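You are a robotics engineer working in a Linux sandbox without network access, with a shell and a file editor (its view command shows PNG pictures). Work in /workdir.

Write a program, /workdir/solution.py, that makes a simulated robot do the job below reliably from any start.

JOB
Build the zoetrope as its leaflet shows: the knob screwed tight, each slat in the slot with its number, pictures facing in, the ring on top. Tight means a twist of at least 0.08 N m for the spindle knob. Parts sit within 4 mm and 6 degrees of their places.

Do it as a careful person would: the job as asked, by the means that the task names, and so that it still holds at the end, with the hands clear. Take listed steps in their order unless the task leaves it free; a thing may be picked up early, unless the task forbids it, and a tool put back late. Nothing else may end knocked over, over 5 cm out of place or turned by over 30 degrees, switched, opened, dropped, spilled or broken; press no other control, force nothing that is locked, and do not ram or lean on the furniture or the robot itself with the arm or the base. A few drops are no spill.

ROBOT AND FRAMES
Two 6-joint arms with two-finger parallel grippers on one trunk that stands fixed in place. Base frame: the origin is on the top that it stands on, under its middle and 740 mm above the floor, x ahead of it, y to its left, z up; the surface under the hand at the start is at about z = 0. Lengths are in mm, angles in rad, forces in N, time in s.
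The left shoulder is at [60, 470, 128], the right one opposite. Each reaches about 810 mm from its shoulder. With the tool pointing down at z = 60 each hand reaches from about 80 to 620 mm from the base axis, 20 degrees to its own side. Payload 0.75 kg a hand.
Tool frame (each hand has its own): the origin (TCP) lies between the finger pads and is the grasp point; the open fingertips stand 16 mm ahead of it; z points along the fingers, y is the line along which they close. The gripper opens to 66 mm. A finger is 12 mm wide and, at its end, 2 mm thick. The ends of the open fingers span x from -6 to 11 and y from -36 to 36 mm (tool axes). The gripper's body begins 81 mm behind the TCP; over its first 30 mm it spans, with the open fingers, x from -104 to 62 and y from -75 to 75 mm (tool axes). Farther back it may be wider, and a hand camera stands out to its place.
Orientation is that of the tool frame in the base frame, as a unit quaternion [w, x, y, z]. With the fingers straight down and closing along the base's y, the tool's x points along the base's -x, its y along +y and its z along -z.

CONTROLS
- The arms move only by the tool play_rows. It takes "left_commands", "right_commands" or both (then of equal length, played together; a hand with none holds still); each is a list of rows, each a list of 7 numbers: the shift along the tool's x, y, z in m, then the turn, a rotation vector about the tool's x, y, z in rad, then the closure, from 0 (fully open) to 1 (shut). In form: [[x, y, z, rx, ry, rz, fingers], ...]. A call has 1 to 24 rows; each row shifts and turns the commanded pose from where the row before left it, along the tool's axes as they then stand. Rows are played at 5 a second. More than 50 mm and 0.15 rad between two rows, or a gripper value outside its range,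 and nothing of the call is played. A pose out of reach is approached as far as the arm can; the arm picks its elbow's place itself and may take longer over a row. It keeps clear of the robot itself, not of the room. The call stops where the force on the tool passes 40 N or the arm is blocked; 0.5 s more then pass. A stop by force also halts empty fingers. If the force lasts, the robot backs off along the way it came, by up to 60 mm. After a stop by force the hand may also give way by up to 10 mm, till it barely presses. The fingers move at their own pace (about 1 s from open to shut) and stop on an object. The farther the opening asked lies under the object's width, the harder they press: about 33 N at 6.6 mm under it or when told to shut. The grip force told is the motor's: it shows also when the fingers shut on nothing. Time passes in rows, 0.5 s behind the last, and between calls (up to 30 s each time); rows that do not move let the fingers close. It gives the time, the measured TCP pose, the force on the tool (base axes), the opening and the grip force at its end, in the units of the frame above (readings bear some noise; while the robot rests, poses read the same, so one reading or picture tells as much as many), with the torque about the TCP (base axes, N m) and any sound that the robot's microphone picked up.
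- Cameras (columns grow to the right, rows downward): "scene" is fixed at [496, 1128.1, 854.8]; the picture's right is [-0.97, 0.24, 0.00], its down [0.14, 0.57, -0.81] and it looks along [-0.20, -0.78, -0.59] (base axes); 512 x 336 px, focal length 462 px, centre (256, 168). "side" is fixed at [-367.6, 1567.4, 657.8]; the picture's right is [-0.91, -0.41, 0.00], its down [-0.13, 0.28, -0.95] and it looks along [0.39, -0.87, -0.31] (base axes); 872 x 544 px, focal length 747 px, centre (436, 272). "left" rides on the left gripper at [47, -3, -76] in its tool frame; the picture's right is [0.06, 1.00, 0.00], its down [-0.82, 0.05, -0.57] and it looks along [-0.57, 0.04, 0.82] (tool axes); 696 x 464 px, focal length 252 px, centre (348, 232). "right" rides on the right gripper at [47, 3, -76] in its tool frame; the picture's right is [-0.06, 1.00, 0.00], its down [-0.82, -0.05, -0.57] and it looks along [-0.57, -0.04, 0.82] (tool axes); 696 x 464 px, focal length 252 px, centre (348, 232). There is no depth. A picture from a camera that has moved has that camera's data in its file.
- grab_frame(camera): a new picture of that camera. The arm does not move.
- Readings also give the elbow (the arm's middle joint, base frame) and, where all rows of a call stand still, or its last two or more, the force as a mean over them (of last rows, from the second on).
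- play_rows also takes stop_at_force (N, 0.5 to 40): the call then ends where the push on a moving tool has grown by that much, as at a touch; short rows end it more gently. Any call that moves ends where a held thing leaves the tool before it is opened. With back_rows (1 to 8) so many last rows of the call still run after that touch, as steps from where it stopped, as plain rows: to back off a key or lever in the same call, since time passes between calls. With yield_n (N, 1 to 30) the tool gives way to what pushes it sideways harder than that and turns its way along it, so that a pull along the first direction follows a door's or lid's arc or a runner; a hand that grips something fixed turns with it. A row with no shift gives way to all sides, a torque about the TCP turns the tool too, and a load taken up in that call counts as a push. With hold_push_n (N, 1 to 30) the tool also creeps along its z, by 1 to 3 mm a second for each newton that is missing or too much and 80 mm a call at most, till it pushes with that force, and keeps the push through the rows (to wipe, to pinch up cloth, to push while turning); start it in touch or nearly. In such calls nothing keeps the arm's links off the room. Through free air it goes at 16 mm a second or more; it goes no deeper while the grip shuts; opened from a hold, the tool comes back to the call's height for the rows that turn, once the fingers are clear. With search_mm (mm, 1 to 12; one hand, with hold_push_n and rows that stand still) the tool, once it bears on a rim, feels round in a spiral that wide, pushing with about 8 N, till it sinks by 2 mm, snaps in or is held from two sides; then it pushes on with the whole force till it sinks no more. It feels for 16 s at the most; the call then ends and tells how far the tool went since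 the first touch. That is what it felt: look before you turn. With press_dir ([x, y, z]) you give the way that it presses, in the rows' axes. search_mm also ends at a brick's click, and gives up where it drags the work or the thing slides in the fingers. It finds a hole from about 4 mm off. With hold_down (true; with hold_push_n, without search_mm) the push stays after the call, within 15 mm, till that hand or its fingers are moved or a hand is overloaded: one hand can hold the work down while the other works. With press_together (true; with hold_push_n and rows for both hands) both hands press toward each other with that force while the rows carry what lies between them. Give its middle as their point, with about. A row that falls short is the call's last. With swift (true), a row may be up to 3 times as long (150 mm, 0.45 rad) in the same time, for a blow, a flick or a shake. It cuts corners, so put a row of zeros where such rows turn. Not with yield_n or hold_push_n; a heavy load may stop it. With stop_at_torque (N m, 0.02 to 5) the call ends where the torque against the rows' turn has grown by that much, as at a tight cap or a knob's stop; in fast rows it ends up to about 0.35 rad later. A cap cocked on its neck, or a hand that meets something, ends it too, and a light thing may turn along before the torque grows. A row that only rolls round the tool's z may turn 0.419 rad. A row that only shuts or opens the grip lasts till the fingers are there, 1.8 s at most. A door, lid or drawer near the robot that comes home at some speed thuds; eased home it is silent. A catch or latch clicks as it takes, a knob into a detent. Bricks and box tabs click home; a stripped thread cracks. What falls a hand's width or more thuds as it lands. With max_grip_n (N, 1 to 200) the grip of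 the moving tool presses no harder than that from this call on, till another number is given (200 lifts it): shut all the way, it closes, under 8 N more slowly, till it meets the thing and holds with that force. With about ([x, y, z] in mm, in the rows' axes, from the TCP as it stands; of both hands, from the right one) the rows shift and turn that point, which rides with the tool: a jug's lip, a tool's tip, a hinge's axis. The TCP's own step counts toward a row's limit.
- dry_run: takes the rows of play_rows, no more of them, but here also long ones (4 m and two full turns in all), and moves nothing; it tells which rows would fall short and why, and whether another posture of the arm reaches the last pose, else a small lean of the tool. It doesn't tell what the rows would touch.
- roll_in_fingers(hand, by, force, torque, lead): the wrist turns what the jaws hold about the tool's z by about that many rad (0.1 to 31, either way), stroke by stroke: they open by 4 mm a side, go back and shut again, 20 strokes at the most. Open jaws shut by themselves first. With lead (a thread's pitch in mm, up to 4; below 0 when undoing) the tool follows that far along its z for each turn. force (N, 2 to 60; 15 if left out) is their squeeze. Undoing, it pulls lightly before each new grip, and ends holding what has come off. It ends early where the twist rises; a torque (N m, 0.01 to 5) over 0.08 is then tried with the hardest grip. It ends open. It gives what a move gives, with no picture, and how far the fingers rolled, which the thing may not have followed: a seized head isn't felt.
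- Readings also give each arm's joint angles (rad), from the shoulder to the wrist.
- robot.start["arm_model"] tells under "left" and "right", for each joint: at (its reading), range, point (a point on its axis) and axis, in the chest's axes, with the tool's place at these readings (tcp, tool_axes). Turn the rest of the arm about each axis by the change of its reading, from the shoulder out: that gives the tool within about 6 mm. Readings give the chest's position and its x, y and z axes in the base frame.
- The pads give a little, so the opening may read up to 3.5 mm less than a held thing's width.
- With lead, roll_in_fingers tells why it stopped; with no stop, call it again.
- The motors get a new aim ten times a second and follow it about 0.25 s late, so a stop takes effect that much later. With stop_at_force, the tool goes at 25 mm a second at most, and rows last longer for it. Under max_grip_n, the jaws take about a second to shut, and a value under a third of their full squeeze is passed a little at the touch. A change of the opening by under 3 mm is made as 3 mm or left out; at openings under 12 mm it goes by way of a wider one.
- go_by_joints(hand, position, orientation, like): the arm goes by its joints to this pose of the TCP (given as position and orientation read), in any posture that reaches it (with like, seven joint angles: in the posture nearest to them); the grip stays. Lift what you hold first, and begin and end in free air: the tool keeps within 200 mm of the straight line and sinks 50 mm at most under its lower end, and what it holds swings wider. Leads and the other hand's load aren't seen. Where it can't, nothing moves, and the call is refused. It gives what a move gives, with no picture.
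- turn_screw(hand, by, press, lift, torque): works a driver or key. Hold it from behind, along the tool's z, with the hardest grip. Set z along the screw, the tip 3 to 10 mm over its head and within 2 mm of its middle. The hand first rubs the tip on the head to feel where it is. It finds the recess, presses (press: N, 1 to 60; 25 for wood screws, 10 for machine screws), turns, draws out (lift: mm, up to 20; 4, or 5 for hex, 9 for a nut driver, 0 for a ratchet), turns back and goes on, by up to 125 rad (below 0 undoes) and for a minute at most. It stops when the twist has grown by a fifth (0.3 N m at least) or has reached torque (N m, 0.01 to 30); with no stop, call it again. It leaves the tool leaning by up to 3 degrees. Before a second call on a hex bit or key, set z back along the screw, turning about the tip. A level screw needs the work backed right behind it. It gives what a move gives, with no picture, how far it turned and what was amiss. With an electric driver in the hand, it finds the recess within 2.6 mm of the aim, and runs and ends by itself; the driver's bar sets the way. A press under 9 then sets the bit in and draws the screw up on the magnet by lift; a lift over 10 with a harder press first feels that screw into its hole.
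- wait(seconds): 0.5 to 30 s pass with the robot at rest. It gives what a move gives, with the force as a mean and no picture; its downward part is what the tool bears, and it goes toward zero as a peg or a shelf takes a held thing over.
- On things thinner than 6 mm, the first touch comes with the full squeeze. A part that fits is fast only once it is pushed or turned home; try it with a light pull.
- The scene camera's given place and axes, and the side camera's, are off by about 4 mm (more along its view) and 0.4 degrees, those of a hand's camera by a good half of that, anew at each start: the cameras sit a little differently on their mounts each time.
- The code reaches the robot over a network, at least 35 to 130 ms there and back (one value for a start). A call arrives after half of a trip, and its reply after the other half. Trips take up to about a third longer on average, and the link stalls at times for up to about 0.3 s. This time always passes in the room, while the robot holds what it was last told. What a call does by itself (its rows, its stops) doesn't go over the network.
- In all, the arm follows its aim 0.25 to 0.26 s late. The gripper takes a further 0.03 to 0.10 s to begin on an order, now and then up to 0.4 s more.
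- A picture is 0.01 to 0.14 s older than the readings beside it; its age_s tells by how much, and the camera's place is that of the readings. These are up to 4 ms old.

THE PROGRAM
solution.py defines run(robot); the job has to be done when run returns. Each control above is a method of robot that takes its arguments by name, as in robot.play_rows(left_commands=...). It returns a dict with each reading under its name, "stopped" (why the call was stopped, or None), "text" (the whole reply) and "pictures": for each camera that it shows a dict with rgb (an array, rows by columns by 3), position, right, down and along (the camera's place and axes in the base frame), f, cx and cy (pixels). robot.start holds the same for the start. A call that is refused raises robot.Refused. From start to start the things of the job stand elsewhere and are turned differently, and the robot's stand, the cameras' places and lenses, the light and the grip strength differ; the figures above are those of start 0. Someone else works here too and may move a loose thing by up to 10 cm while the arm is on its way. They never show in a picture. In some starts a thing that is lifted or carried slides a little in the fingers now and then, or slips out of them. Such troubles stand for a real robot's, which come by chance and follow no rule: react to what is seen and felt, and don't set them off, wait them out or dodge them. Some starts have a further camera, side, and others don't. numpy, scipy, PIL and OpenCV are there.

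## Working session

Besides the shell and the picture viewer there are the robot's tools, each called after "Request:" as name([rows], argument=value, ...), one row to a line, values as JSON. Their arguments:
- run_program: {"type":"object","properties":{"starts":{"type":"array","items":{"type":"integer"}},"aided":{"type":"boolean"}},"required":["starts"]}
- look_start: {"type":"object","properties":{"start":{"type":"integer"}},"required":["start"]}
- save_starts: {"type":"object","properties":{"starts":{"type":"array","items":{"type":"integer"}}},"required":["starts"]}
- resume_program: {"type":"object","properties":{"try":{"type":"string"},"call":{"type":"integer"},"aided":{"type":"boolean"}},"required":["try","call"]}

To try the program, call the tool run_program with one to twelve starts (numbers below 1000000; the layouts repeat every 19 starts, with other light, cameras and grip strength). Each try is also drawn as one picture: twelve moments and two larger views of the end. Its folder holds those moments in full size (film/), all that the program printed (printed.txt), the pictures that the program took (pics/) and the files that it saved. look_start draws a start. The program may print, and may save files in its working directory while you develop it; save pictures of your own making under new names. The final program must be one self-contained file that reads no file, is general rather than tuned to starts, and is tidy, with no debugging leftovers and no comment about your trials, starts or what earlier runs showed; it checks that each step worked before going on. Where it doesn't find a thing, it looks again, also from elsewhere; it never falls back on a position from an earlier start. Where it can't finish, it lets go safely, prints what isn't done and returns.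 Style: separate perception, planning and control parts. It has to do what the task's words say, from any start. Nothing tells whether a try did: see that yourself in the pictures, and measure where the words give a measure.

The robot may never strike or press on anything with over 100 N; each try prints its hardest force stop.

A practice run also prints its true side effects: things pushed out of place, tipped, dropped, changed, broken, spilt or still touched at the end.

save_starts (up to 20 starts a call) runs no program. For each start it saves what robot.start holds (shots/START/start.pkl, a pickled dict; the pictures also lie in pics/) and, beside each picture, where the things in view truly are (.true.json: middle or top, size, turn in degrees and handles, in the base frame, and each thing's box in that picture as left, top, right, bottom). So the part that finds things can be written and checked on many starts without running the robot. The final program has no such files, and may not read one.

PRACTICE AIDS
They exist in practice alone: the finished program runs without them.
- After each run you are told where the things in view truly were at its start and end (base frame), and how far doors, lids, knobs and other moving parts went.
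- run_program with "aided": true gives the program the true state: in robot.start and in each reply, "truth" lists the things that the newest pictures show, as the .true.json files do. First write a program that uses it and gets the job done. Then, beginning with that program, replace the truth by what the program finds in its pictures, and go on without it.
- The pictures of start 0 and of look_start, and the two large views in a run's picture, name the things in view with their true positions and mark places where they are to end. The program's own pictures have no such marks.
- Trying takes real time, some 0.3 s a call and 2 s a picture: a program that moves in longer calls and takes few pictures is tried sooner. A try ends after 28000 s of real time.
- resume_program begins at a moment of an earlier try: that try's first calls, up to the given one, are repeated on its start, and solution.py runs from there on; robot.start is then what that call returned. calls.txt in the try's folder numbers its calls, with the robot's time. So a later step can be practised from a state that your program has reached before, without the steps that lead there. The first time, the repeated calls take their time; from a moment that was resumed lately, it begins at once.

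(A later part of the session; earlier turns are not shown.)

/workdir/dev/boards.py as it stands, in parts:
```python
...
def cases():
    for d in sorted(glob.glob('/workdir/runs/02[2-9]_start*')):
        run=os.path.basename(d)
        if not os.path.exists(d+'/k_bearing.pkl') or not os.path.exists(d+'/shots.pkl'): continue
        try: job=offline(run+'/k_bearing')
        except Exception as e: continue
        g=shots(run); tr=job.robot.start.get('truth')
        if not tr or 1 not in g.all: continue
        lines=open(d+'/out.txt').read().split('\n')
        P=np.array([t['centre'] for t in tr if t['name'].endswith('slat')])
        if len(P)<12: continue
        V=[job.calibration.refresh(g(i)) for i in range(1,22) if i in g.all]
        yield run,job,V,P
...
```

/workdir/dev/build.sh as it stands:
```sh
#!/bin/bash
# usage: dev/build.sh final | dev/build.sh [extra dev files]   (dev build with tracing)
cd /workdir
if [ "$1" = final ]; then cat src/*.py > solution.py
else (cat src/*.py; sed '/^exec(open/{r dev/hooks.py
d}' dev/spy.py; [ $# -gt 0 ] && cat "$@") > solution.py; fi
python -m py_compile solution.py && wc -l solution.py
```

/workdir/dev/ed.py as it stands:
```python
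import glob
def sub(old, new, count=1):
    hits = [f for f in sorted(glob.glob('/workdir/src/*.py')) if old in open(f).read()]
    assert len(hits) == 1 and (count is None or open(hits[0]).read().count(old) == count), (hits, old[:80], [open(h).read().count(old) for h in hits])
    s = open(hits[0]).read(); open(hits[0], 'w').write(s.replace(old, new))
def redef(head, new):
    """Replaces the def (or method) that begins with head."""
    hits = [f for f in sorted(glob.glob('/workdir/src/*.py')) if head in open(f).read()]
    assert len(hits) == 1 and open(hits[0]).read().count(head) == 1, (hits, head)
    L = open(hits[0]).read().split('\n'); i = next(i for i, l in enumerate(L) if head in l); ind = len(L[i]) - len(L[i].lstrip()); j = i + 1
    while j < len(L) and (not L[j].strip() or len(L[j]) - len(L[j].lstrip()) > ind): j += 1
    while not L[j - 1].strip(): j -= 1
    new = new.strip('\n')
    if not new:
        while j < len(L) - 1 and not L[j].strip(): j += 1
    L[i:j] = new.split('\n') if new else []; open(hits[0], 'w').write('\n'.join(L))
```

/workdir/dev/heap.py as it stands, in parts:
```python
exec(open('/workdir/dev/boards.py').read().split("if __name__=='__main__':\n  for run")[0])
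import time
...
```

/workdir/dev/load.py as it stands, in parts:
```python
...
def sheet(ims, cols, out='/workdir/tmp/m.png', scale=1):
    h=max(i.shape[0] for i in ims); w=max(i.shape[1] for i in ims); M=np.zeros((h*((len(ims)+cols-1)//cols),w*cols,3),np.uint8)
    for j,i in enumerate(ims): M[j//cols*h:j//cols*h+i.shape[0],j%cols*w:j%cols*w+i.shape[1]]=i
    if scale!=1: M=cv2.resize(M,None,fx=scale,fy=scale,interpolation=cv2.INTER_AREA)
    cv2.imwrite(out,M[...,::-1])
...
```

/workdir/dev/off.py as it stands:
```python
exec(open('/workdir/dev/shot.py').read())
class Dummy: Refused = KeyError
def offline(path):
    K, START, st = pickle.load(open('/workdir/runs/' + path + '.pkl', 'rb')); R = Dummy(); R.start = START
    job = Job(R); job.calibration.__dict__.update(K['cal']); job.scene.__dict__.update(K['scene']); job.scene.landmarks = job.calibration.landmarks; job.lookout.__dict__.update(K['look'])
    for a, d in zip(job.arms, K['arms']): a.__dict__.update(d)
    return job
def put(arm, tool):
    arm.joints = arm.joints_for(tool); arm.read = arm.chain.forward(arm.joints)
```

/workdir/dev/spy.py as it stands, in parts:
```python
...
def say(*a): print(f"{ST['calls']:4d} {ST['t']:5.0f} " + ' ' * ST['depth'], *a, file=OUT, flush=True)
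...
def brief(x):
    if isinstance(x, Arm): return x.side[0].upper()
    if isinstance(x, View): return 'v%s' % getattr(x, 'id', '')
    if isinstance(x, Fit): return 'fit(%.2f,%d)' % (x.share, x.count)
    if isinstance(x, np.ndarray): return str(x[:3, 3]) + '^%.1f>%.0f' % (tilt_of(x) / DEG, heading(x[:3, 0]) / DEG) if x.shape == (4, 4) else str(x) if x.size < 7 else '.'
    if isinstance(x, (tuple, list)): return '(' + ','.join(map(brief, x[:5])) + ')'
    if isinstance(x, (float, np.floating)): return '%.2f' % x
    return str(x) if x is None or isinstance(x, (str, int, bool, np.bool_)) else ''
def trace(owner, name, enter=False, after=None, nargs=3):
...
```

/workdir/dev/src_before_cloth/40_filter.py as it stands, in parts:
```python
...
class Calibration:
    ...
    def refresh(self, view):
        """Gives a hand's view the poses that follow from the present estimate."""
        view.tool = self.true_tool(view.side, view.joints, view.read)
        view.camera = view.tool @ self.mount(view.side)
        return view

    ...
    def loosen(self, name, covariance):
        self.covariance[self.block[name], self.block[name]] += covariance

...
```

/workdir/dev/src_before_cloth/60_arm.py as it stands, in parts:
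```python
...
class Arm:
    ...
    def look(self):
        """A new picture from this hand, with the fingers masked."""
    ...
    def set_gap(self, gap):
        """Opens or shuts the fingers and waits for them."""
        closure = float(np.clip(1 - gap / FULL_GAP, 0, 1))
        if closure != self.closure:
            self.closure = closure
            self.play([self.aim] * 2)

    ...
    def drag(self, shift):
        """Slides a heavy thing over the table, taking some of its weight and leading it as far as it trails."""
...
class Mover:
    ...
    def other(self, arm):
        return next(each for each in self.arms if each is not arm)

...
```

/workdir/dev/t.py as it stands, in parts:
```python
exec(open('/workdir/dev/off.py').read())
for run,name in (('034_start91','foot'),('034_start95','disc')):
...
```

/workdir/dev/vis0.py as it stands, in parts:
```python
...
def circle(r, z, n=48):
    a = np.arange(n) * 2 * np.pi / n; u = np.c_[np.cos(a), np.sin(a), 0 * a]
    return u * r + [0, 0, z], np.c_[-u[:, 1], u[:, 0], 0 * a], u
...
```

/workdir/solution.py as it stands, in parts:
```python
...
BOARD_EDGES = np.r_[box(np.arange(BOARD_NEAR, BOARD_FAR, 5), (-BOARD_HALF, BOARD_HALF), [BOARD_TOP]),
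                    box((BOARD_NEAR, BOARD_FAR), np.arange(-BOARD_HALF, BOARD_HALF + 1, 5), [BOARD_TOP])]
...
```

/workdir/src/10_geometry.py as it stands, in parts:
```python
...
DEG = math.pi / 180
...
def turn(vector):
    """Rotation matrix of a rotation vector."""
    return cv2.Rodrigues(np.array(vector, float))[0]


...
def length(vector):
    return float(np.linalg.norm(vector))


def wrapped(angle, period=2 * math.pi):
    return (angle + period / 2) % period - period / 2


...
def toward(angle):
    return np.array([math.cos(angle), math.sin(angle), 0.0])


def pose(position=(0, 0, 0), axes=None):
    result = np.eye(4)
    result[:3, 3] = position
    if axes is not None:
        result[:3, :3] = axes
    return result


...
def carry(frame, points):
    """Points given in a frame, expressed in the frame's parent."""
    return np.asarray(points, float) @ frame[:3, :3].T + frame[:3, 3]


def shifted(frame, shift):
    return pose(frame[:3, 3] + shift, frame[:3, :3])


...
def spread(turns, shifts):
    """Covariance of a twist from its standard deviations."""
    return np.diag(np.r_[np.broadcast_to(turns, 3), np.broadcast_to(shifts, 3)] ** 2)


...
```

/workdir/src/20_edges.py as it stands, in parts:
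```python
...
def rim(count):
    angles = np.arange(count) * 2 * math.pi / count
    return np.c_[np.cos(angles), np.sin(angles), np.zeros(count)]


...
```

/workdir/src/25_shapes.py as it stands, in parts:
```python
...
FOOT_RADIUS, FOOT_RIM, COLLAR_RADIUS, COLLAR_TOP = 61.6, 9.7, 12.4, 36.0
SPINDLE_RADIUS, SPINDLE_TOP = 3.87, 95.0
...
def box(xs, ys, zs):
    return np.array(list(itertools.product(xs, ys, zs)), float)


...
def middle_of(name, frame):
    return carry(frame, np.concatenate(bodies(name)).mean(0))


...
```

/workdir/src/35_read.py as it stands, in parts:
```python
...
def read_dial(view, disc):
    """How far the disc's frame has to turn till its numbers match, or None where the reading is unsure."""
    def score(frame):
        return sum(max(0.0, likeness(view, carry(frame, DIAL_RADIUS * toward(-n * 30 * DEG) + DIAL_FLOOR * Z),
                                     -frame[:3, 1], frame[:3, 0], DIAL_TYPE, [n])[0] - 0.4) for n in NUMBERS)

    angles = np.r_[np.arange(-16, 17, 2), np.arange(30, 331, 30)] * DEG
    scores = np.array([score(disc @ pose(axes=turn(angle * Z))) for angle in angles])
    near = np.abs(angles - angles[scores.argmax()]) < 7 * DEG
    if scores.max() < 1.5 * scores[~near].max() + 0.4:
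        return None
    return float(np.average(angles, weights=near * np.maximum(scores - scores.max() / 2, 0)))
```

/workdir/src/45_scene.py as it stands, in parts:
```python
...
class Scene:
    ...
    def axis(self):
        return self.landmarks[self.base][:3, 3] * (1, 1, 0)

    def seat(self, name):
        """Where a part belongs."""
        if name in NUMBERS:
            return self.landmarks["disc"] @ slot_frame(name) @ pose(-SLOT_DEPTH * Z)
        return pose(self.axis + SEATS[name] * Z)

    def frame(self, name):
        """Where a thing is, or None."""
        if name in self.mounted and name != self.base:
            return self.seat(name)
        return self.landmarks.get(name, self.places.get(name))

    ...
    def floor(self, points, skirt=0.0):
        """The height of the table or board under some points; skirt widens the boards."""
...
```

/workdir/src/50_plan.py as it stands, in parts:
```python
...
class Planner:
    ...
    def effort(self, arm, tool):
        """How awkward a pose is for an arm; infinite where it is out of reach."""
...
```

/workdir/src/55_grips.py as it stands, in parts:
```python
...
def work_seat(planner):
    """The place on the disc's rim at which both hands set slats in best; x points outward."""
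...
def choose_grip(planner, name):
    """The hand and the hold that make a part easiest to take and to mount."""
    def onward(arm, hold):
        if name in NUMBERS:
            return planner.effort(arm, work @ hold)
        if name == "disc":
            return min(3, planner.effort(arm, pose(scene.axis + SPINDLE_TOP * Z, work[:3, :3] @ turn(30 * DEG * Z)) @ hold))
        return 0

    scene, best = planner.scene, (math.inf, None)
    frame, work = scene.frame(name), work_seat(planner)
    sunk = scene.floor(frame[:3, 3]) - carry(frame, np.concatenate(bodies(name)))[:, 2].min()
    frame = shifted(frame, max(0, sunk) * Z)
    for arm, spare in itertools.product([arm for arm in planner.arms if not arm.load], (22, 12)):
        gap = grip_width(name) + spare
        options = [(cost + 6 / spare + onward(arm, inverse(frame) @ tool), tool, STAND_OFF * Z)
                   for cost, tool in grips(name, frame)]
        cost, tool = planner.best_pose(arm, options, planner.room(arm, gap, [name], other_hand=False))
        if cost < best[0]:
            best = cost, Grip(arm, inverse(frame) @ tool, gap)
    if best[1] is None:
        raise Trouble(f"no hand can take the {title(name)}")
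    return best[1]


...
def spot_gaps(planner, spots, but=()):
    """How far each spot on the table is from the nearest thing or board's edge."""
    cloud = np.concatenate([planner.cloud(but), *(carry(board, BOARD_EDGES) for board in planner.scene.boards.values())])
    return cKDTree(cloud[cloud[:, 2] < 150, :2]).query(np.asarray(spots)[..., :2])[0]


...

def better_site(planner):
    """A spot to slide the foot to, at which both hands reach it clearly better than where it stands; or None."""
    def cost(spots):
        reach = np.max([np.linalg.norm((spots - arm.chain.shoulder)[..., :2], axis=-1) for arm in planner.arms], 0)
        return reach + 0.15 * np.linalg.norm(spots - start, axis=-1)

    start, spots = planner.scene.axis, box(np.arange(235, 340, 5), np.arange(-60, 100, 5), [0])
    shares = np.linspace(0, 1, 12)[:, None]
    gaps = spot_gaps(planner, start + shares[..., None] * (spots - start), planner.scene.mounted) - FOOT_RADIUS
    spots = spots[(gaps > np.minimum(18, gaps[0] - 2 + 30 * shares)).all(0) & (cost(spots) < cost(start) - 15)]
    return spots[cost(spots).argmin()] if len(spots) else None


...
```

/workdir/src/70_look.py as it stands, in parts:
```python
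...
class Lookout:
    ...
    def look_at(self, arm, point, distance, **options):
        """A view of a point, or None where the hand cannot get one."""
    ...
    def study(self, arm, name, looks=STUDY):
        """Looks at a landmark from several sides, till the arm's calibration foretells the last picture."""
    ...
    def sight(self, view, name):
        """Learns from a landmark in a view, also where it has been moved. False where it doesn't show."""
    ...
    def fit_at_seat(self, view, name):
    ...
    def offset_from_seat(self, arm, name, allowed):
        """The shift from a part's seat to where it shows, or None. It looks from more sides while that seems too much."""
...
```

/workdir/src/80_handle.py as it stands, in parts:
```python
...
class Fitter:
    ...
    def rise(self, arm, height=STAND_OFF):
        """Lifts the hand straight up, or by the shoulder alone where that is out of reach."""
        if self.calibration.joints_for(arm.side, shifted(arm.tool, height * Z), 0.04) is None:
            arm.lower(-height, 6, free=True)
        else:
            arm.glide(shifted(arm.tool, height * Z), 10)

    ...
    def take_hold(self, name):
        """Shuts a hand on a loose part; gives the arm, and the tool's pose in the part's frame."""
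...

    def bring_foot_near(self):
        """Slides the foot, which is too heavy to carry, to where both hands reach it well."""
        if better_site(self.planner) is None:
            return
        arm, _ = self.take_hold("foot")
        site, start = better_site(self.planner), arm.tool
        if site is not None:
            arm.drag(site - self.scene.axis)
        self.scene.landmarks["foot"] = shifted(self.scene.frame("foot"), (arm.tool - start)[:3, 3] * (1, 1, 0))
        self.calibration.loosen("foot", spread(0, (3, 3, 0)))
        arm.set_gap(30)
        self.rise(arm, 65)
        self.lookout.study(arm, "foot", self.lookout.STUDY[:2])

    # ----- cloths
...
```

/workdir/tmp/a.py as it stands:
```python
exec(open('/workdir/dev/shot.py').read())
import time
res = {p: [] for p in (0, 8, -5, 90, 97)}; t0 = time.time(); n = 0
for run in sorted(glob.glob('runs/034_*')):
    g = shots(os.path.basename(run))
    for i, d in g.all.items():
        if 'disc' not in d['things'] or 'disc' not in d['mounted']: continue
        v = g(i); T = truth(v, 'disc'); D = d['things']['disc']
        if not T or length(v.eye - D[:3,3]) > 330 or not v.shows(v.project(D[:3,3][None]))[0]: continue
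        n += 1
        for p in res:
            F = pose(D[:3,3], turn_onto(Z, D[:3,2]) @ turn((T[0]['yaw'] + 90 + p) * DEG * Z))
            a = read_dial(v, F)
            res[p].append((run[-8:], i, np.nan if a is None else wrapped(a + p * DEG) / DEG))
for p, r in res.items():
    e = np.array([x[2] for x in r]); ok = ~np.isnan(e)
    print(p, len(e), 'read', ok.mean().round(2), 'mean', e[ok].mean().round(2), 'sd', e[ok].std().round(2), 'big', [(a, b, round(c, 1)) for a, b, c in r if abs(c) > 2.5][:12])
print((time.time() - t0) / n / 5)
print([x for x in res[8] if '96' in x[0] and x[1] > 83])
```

```bash
cd /workdir && cat > tmp/e.py <<'EOF'
import sys; sys.path.insert(0,'dev')
from ed import *
sub('''    angles = np.r_[np.arange(-16, 17, 2), np.arange(30, 331, 30)] * DEG
    scores = np.array([score(disc @ pose(axes=turn(angle * Z))) for angle in angles])
    near = np.abs(angles - angles[scores.argmax()]) < 7 * DEG
    if scores.max() < 1.5 * scores[~near].max() + 0.4:
        return None
    return float(np.average(angles, weights=near * np.maximum(scores - scores.max() / 2, 0)))
''', '''    for angles in (np.r_[-16:17:2, 30:331:30] * DEG, np.arange(0, 360, 3) * DEG):
        scores = np.array([score(disc @ pose(axes=turn(angle * Z))) for angle in angles])
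        best = angles[scores.argmax()]
        near = np.abs(wrapped(angles - best)) < 7 * DEG
        if scores.max() > 1.5 * scores[~near].max() + 0.4:
            return best + np.average(wrapped(angles - best), weights=near * np.maximum(scores - scores.max() / 2, 0))
    return None
''')
sub('''        if name == "disc":
            dial = read_dial(self.calibration.refresh(view), self.scene.landmarks[name])
            if dial is not None:
                self.scene.landmarks[name], self.dial_read = dial, True
        return True
''', '''        if name == "disc":
            self.heed_dial(view)
        return True

    def heed_dial(self, view):
        """Turns the disc's frame to its numbers: by whole slots, or as read where the slots have misled."""
        angle = read_dial(self.calibration.refresh(view), self.scene.landmarks["disc"])
        if angle is not None:
            rest = wrapped(angle, 30 * DEG)
            if abs(rest) < 2.5 * DEG:
                angle -= rest
            else:
                self.calibration.loosen("disc", spread(1.5 * DEG * Z, 0))
            self.scene.landmarks["disc"] = self.scene.landmarks["disc"] @ pose(axes=turn(angle * Z))
            self.dial_read = True
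''')
EOF
python tmp/e.py; python tmp/a.py 2>&1 | head -7
```

```text
Still running in the background as job /tmp/bash_jobs.1000/cae6c213c5db (pid 10186).
```

```bash
cd /workdir && cat /tmp/bash_jobs.1000/cae6c213c5db/stdout; ls runs | grep -E "^0(2[3-5]|3)" | tr '\n' ' '
```

```text
0 450 read 1.0 mean 0.02 sd 0.57 big []
8 450 read 1.0 mean 0.02 sd 0.57 big []
-5 450 read 1.0 mean 0.03 sd 0.63 big []
90 450 read 1.0 mean 0.0 sd 0.0 big []
97 450 read 0.99 mean -0.1 sd 0.56 big []
0.3043099885516697
[('_start96', 84, np.float64(0.6990252153626798)), ('_start96', 86, np.float64(1.090754972028667)), ('_start96', 87, np.float64(-0.6950079769944003)), ('_start96', 88, np.float64(0.7016196363763695)), ('_start96', 89, np.float64(1.1303567490636428)), ('_start96', 90, np.float64(-0.04290545036817979)), ('_start96', 91, np.float64(-1.4740819897655026))]
023_start40 023_start41 023_start43 023_start45 023_start46 023_start49 023_start50 023_start51 023_start52 023_start53 023_start55 023_start56 024_start59 024_start60 024_start64 024_start70 024_start72 024_start74 025_start78 025_start81 025_start83 025_start84 025_start87 025_start88 025_start89 025_start90 025_start94 030_start9 031_start15 031_start9 032_start16 033_start16 034_start101 034_start105 034_start108 034_start110 034_start47 034_start66 034_start91 034_start95 034_start96 034_start97 034_start98 034_start99 
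```

```bash
cd /workdir && cat > tmp/e.py <<'EOF'
import sys; sys.path.insert(0,'dev')
from ed import *
sub('''            return min(3, planner.effort(arm, pose(scene.axis + SPINDLE_TOP * Z, work[:3, :3] @ turn(30 * DEG * Z)) @ hold))
        return 0
''', '''            return min(3, planner.effort(arm, pose(scene.axis + SPINDLE_TOP * Z, work[:3, :3] @ turn(30 * DEG * Z)) @ hold))
        return 0 if site is None else planner.effort(arm, pose(site, frame[:3, :3]) @ hold)
''')
sub('''    frame, work = scene.frame(name), work_seat(planner)
    sunk''', '''    frame, work, site = scene.frame(name), work_seat(planner), better_site(planner) if name == "foot" else None
    sunk''')
EOF
python tmp/e.py
cat > dev/moved.py <<'EOF'
exec(open('/workdir/dev/off.py').read())
import sys
RUNS = {0:'034_start95',1:'034_start96',2:'034_start97',3:'034_start98',4:'034_start99',5:'025_start81',6:'034_start101',7:'025_start83',8:'025_start84',9:'034_start47',10:'034_start105',11:'025_start87',12:'025_start88',13:'034_start108',14:'025_start90',15:'034_start110',16:'024_start73',17:'024_start74',18:'025_start94'}
RAD = dict(foot=62, disc=78, ring=78, bearing=13, spacer=10, knob=13)
def home(run):
    job = offline(run + '/k_bearing'); return job
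def sample(job, name, rng):
    sc = job.scene; F = sc.frame(name)
    for _ in range(50):
        d = rng.uniform(50, 100) * toward(rng.uniform(0, 7)); p = F[:3, 3] * (1, 1, 0) + d
        cloud = job.planner.cloud([name])
        if cKDTree(cloud[cloud[:, 2] < 100, :2]).query(p[:2])[0] < RAD[name] + 8 or abs(p[1]) > 560 - RAD[name] / 2 or p[0] < 0: continue
        fl = sc.floor(p + rim(12) * RAD[name])
        if name == 'foot' and fl.max() > 0 and '--board' not in sys.argv: continue
        return pose(p + fl.max() * Z, turn(rng.uniform(0, 7) * Z))
def put_at(job, name, F):
    (job.scene.landmarks if name in ('foot', 'disc') else job.scene.places)[name] = F
if __name__ == '__main__':
  names = [a for a in sys.argv[2:] if not a.startswith('-')]
  for lay, run in RUNS.items():
    if not os.path.exists(f'/workdir/runs/{run}/k_bearing.pkl'): continue
    rng = np.random.default_rng(lay)
    for name in names:
        out = []
        for k in range(int(sys.argv[1])):
            job = home(run); F = sample(job, name, rng)
            if F is None: continue
            put_at(job, name, F); at = F[:2, 3].round().astype(int).tolist()
            try:
                if name == 'foot':
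                    legs = 0
                    for _ in range(3):
                        site = better_site(job.planner)
                        if site is None: break
                        g = choose_grip(job.planner, 'foot'); put_at(job, name, pose(site, F[:3, :3])); legs += 1
                    reach = max(length((job.scene.axis - a.chain.shoulder)[:2]) for a in job.arms)
                    if reach > 545 or legs > 1: out.append((at, job.scene.axis[:2].round().tolist(), round(reach), legs))
                else:
                    g = choose_grip(job.planner, name)
            except Trouble as e: out.append((at, 'NOGRIP'))
        print(lay, name, out, flush=True)
EOF
time python dev/moved.py 12 foot
```

```text
0 foot []
1 foot []
2 foot []
3 foot []
4 foot []
5 foot []
6 foot []
7 foot []
8 foot []
9 foot []
10 foot []
11 foot []
12 foot [([356, 17], [356.0, 17.0], 570, 0), ([362, 20], [362.0, 20.0], 575, 0)]
13 foot [([395, 64], [235.0, 50.0], 549, 1), ([360, 123], [235.0, 50.0], 549, 1), ([387, 92], [235.0, 50.0], 549, 1), ([382, 140], [235.0, 50.0], 549, 1), ([219, 116], [235.0, 50.0], 549, 1), ([352, 60], [235.0, 50.0], 549, 1), ([347, 44], [347.0, 44.0], 589, 0), ([403, 112], [235.0, 50.0], 549, 1), ([373, 163], [235.0, 50.0], 549, 1), ([252, 159], [235.0, 50.0], 549, 1), ([353, 147], [235.0, 50.0], 549, 1)]
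14 foot []
15 foot []
17 foot []
18 foot []
real	1m44.347s
user	1m44.083s
sys	0m0.176s
```

```bash
cd /workdir && cat > tmp/a.py <<'EOF'
__name__ = 'x'
exec(open('/workdir/dev/moved.py').read())
ims = []
for lay, run in RUNS.items():
    if not os.path.exists(f'/workdir/runs/{run}/k_bearing.pkl'): continue
    job = home(run); im = np.full((330, 260, 3), 255, np.uint8)
    cloud = np.concatenate([job.planner.cloud(), *(carry(b, BOARD_EDGES) for b in job.scene.boards.values())])
    for x, y, z in cloud[cloud[:, 2] < 100]:
        cv2.circle(im, (int((x + 80) / 3.3), int((550 - y) / 3.3)), 0, (0, 0, 0), -1)
    s = better_site(job.planner)
    if s is not None: cv2.circle(im, (int((s[0] + 80) / 3.3), int((550 - s[1]) / 3.3)), 19, (255, 0, 0), 1)
    cv2.putText(im, str(lay), (3, 14), 0, .5, (0, 0, 255), 1); ims.append(im)
sheet(ims, 6)
EOF
python tmp/a.py
```

```text
(no output)
```

View /workdir/tmp/m.png

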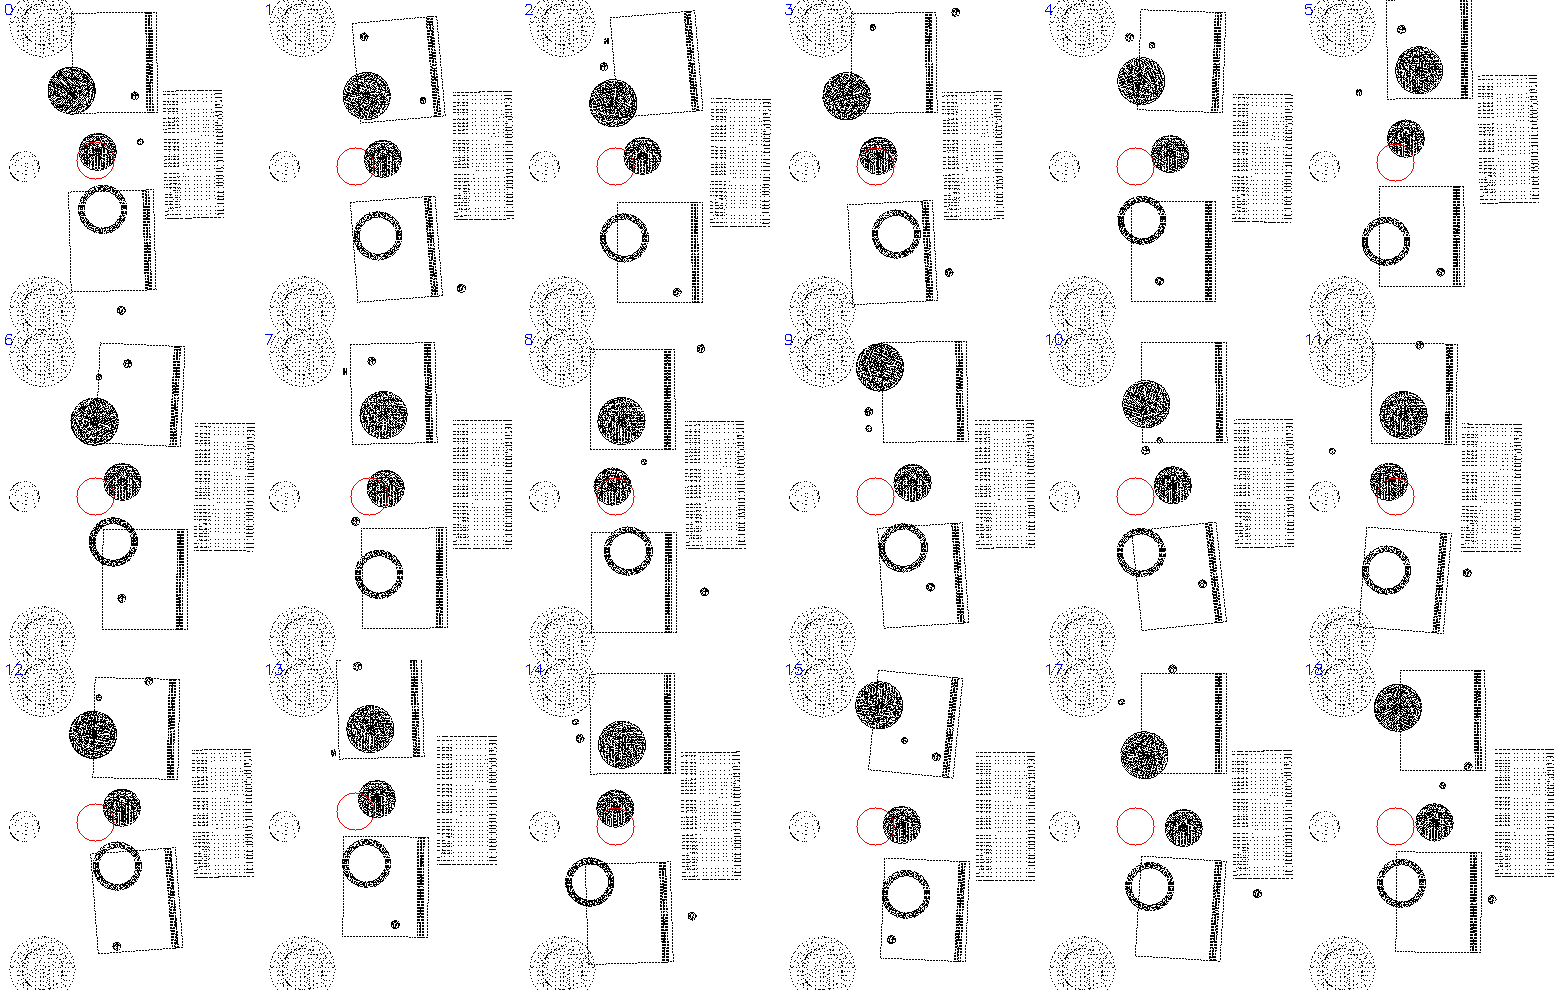

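```bash
cd /workdir && cat > tmp/e.py <<'EOF'
import sys; sys.path.insert(0,'dev')
from ed import *
redef('def better_site(', '''def way_to_better_site(planner):
    """Spots through which to slide the foot, ending where both hands reach it clearly better; none if all is well."""
    def cost(spots):
        reach = np.max([np.linalg.norm((spots - arm.chain.shoulder)[..., :2], axis=-1) for arm in planner.arms], 0)
        return reach + 0.15 * np.linalg.norm(spots - start, axis=-1)

    def open_from(first, spots):
        shares = np.linspace(0, 1, 12)[:, None]
        gaps = spot_gaps(planner, first + shares[..., None] * (spots - first), planner.scene.mounted) - FOOT_RADIUS
        return spots[(gaps > np.minimum(18, gaps[0] - 2 + 30 * shares)).all(0)]

    start, sites = planner.scene.axis, box(np.arange(235, 340, 5), np.arange(-60, 100, 5), [0])
    sites = sites[cost(sites) < cost(start) - 15]
    ways = [[site] for site in open_from(start, sites)]
    ways += [[via, site] for via in open_from(start, start + 35 * rim(8)) for site in open_from(via, sites)]
    return min(ways, key=lambda way: cost(way[-1]) + 12 * len(way) + 0.1 * length(way[-1] - way[0]) * (len(way) - 1) / 10,
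               default=[])
''')
sub('''    return min(ways, key=lambda way: cost(way[-1]) + 12 * len(way) + 0.1 * length(way[-1] - way[0]) * (len(way) - 1) / 10,
               default=[])
''', '''    return min(ways, key=lambda way: cost(way[-1]) + 15 * len(way) + 0.01 * length(way[-1] - way[0]), default=[])
''')
sub('''        return 0 if site is None else planner.effort(arm, pose(site, frame[:3, :3]) @ hold)
''', '''        return max((planner.effort(arm, pose(spot, frame[:3, :3]) @ hold) for spot in way), default=0)
''')
sub('''    frame, work, site = scene.frame(name), work_seat(planner), better_site(planner) if name == "foot" else None
''', '''    frame, work, way = scene.frame(name), work_seat(planner), way_to_better_site(planner) if name == "foot" else []
''')
redef('def bring_foot_near(', '''    def bring_foot_near(self):
        """Slides the foot, which is too heavy to carry, to where both hands reach it well."""
        if not way_to_better_site(self.planner):
            return
        arm, _ = self.take_hold("foot")
        for spot in way_to_better_site(self.planner):
            start = arm.tool
            arm.drag(spot - self.scene.axis)
            self.scene.landmarks["foot"] = shifted(self.scene.frame("foot"), (arm.tool - start)[:3, 3] * (1, 1, 0))
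        self.calibration.loosen("foot", spread(0, (3, 3, 0)))
        arm.set_gap(30)
        self.rise(arm, 65)
        self.lookout.study(arm, "foot", self.lookout.STUDY[:2])
''')
EOF
python tmp/e.py
python - <<'EOF'
s=open('/workdir/dev/moved.py').read()
s=s.replace("""site = better_site(job.planner)
                        if site is None: break""","""way = way_to_better_site(job.planner)
                        if not way: break
                        site = way[-1]; legs += len(way) - 1""").replace("reach > 545","reach > 552")
open('/workdir/dev/moved.py','w').write(s)
EOF
(python dev/moved.py 14 foot > tmp/f1.txt 2>&1 &) ; time python dev/moved.py 10 disc ring > tmp/f2.txt 2>&1; cat tmp/f1.txt; grep -v '\[\]' tmp/f2.txt
```

```text
0 foot []
1 foot []
2 foot []
3 foot []
4 foot []
5 foot []
6 foot []
7 foot []
8 foot []
9 foot []
10 foot []
11 foot []
12 foot [([356, 17], [235.0, 15.0], 516, 2), ([362, 20], [235.0, 15.0], 516, 2), ([380, 16], [235.0, 20.0], 520, 2)]
13 foot [([347, 44], [235.0, 50.0], 549, 2)]
14 foot []
real	2m37.834s
user	2m34.329s
sys	0m0.124s
```

```bash
cd /workdir && (python dev/moved.py 14 bearing spacer > tmp/f3.txt 2>&1 &) ; time python dev/moved.py 24 knob > tmp/f2.txt 2>&1; sleep 60; tail -3 tmp/f1.txt; grep -v '\[\]' tmp/f2.txt tmp/f3.txt; wc -l tmp/f3.txt
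```

```text
15 foot []
17 foot []
18 foot []
tmp/f2.txt:11 knob [([432, -200], 'NOGRIP'), ([430, -194], 'NOGRIP')]
tmp/f3.txt:1 spacer [([532, 216], 'NOGRIP'), ([536, 231], 'NOGRIP')]
tmp/f3.txt:15 bearing [([504, 159], 'NOGRIP')]
36 tmp/f3.txt
real	4m8.618s
user	3m48.636s
sys	0m0.156s
```

```bash
cd /workdir && cat > tmp/e.py <<'EOF'
import sys; sys.path.insert(0,'dev')
from ed import *
redef('def offset_from_seat(', '''    def offset_from_seat(self, first, name, allowed):
        """The shift from a part's seat to where it shows, or None. It looks from more sides while that seems too much."""
        offsets = []
        for arm, swing in [(first, None), *itertools.product((first, self.mover.other(first)), (0, 0.7, -0.7))]:
            middle = middle_of(name, self.scene.seat(name))
            view = arm.look() if swing is None else self.look_at(arm, middle, 200, swing=swing, lean=25 * DEG)
            if view is not None:
                self.sight(view, self.scene.base)
                fit = self.fit_at_seat(self.calibration.refresh(view), name)
                if fit.share > self.LIKELY and fit.count > 10:
                    offsets.append(middle_of(name, fit.pose) - middle_of(name, self.scene.seat(name)))
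                    if length(offsets[-1] / allowed) < 1:
                        return offsets[-1]
            if len(offsets) == 4:
                break
        return np.median(offsets, 0) if len(offsets) > 1 else None
''')
EOF
python tmp/e.py; cat >> dev/hooks.py <<'EOF'
trace(None, 'way_to_better_site')
_read_dial = read_dial
def read_dial(view, disc):
    a = _read_dial(view, disc)
    if a is None or abs(a) > 2.5 * DEG: say('dial', brief(view), a and round(a / DEG, 1))
    return a
EOF
dev/build.sh; cat dev/sum.sh
```

```text
2843 solution.py
#!/bin/bash
for d in /workdir/runs/$1_start*; do echo "== $(basename $d)"; grep -E "TROUBLE|CRASH|ValueError|Refused|END|STOPPED" $d/out.txt | grep -v "torque grew" | sed 's/(the readings are.*//; s/  */ /g' | cut -c1-${2:-190} | tail -${3:-7}; done
```

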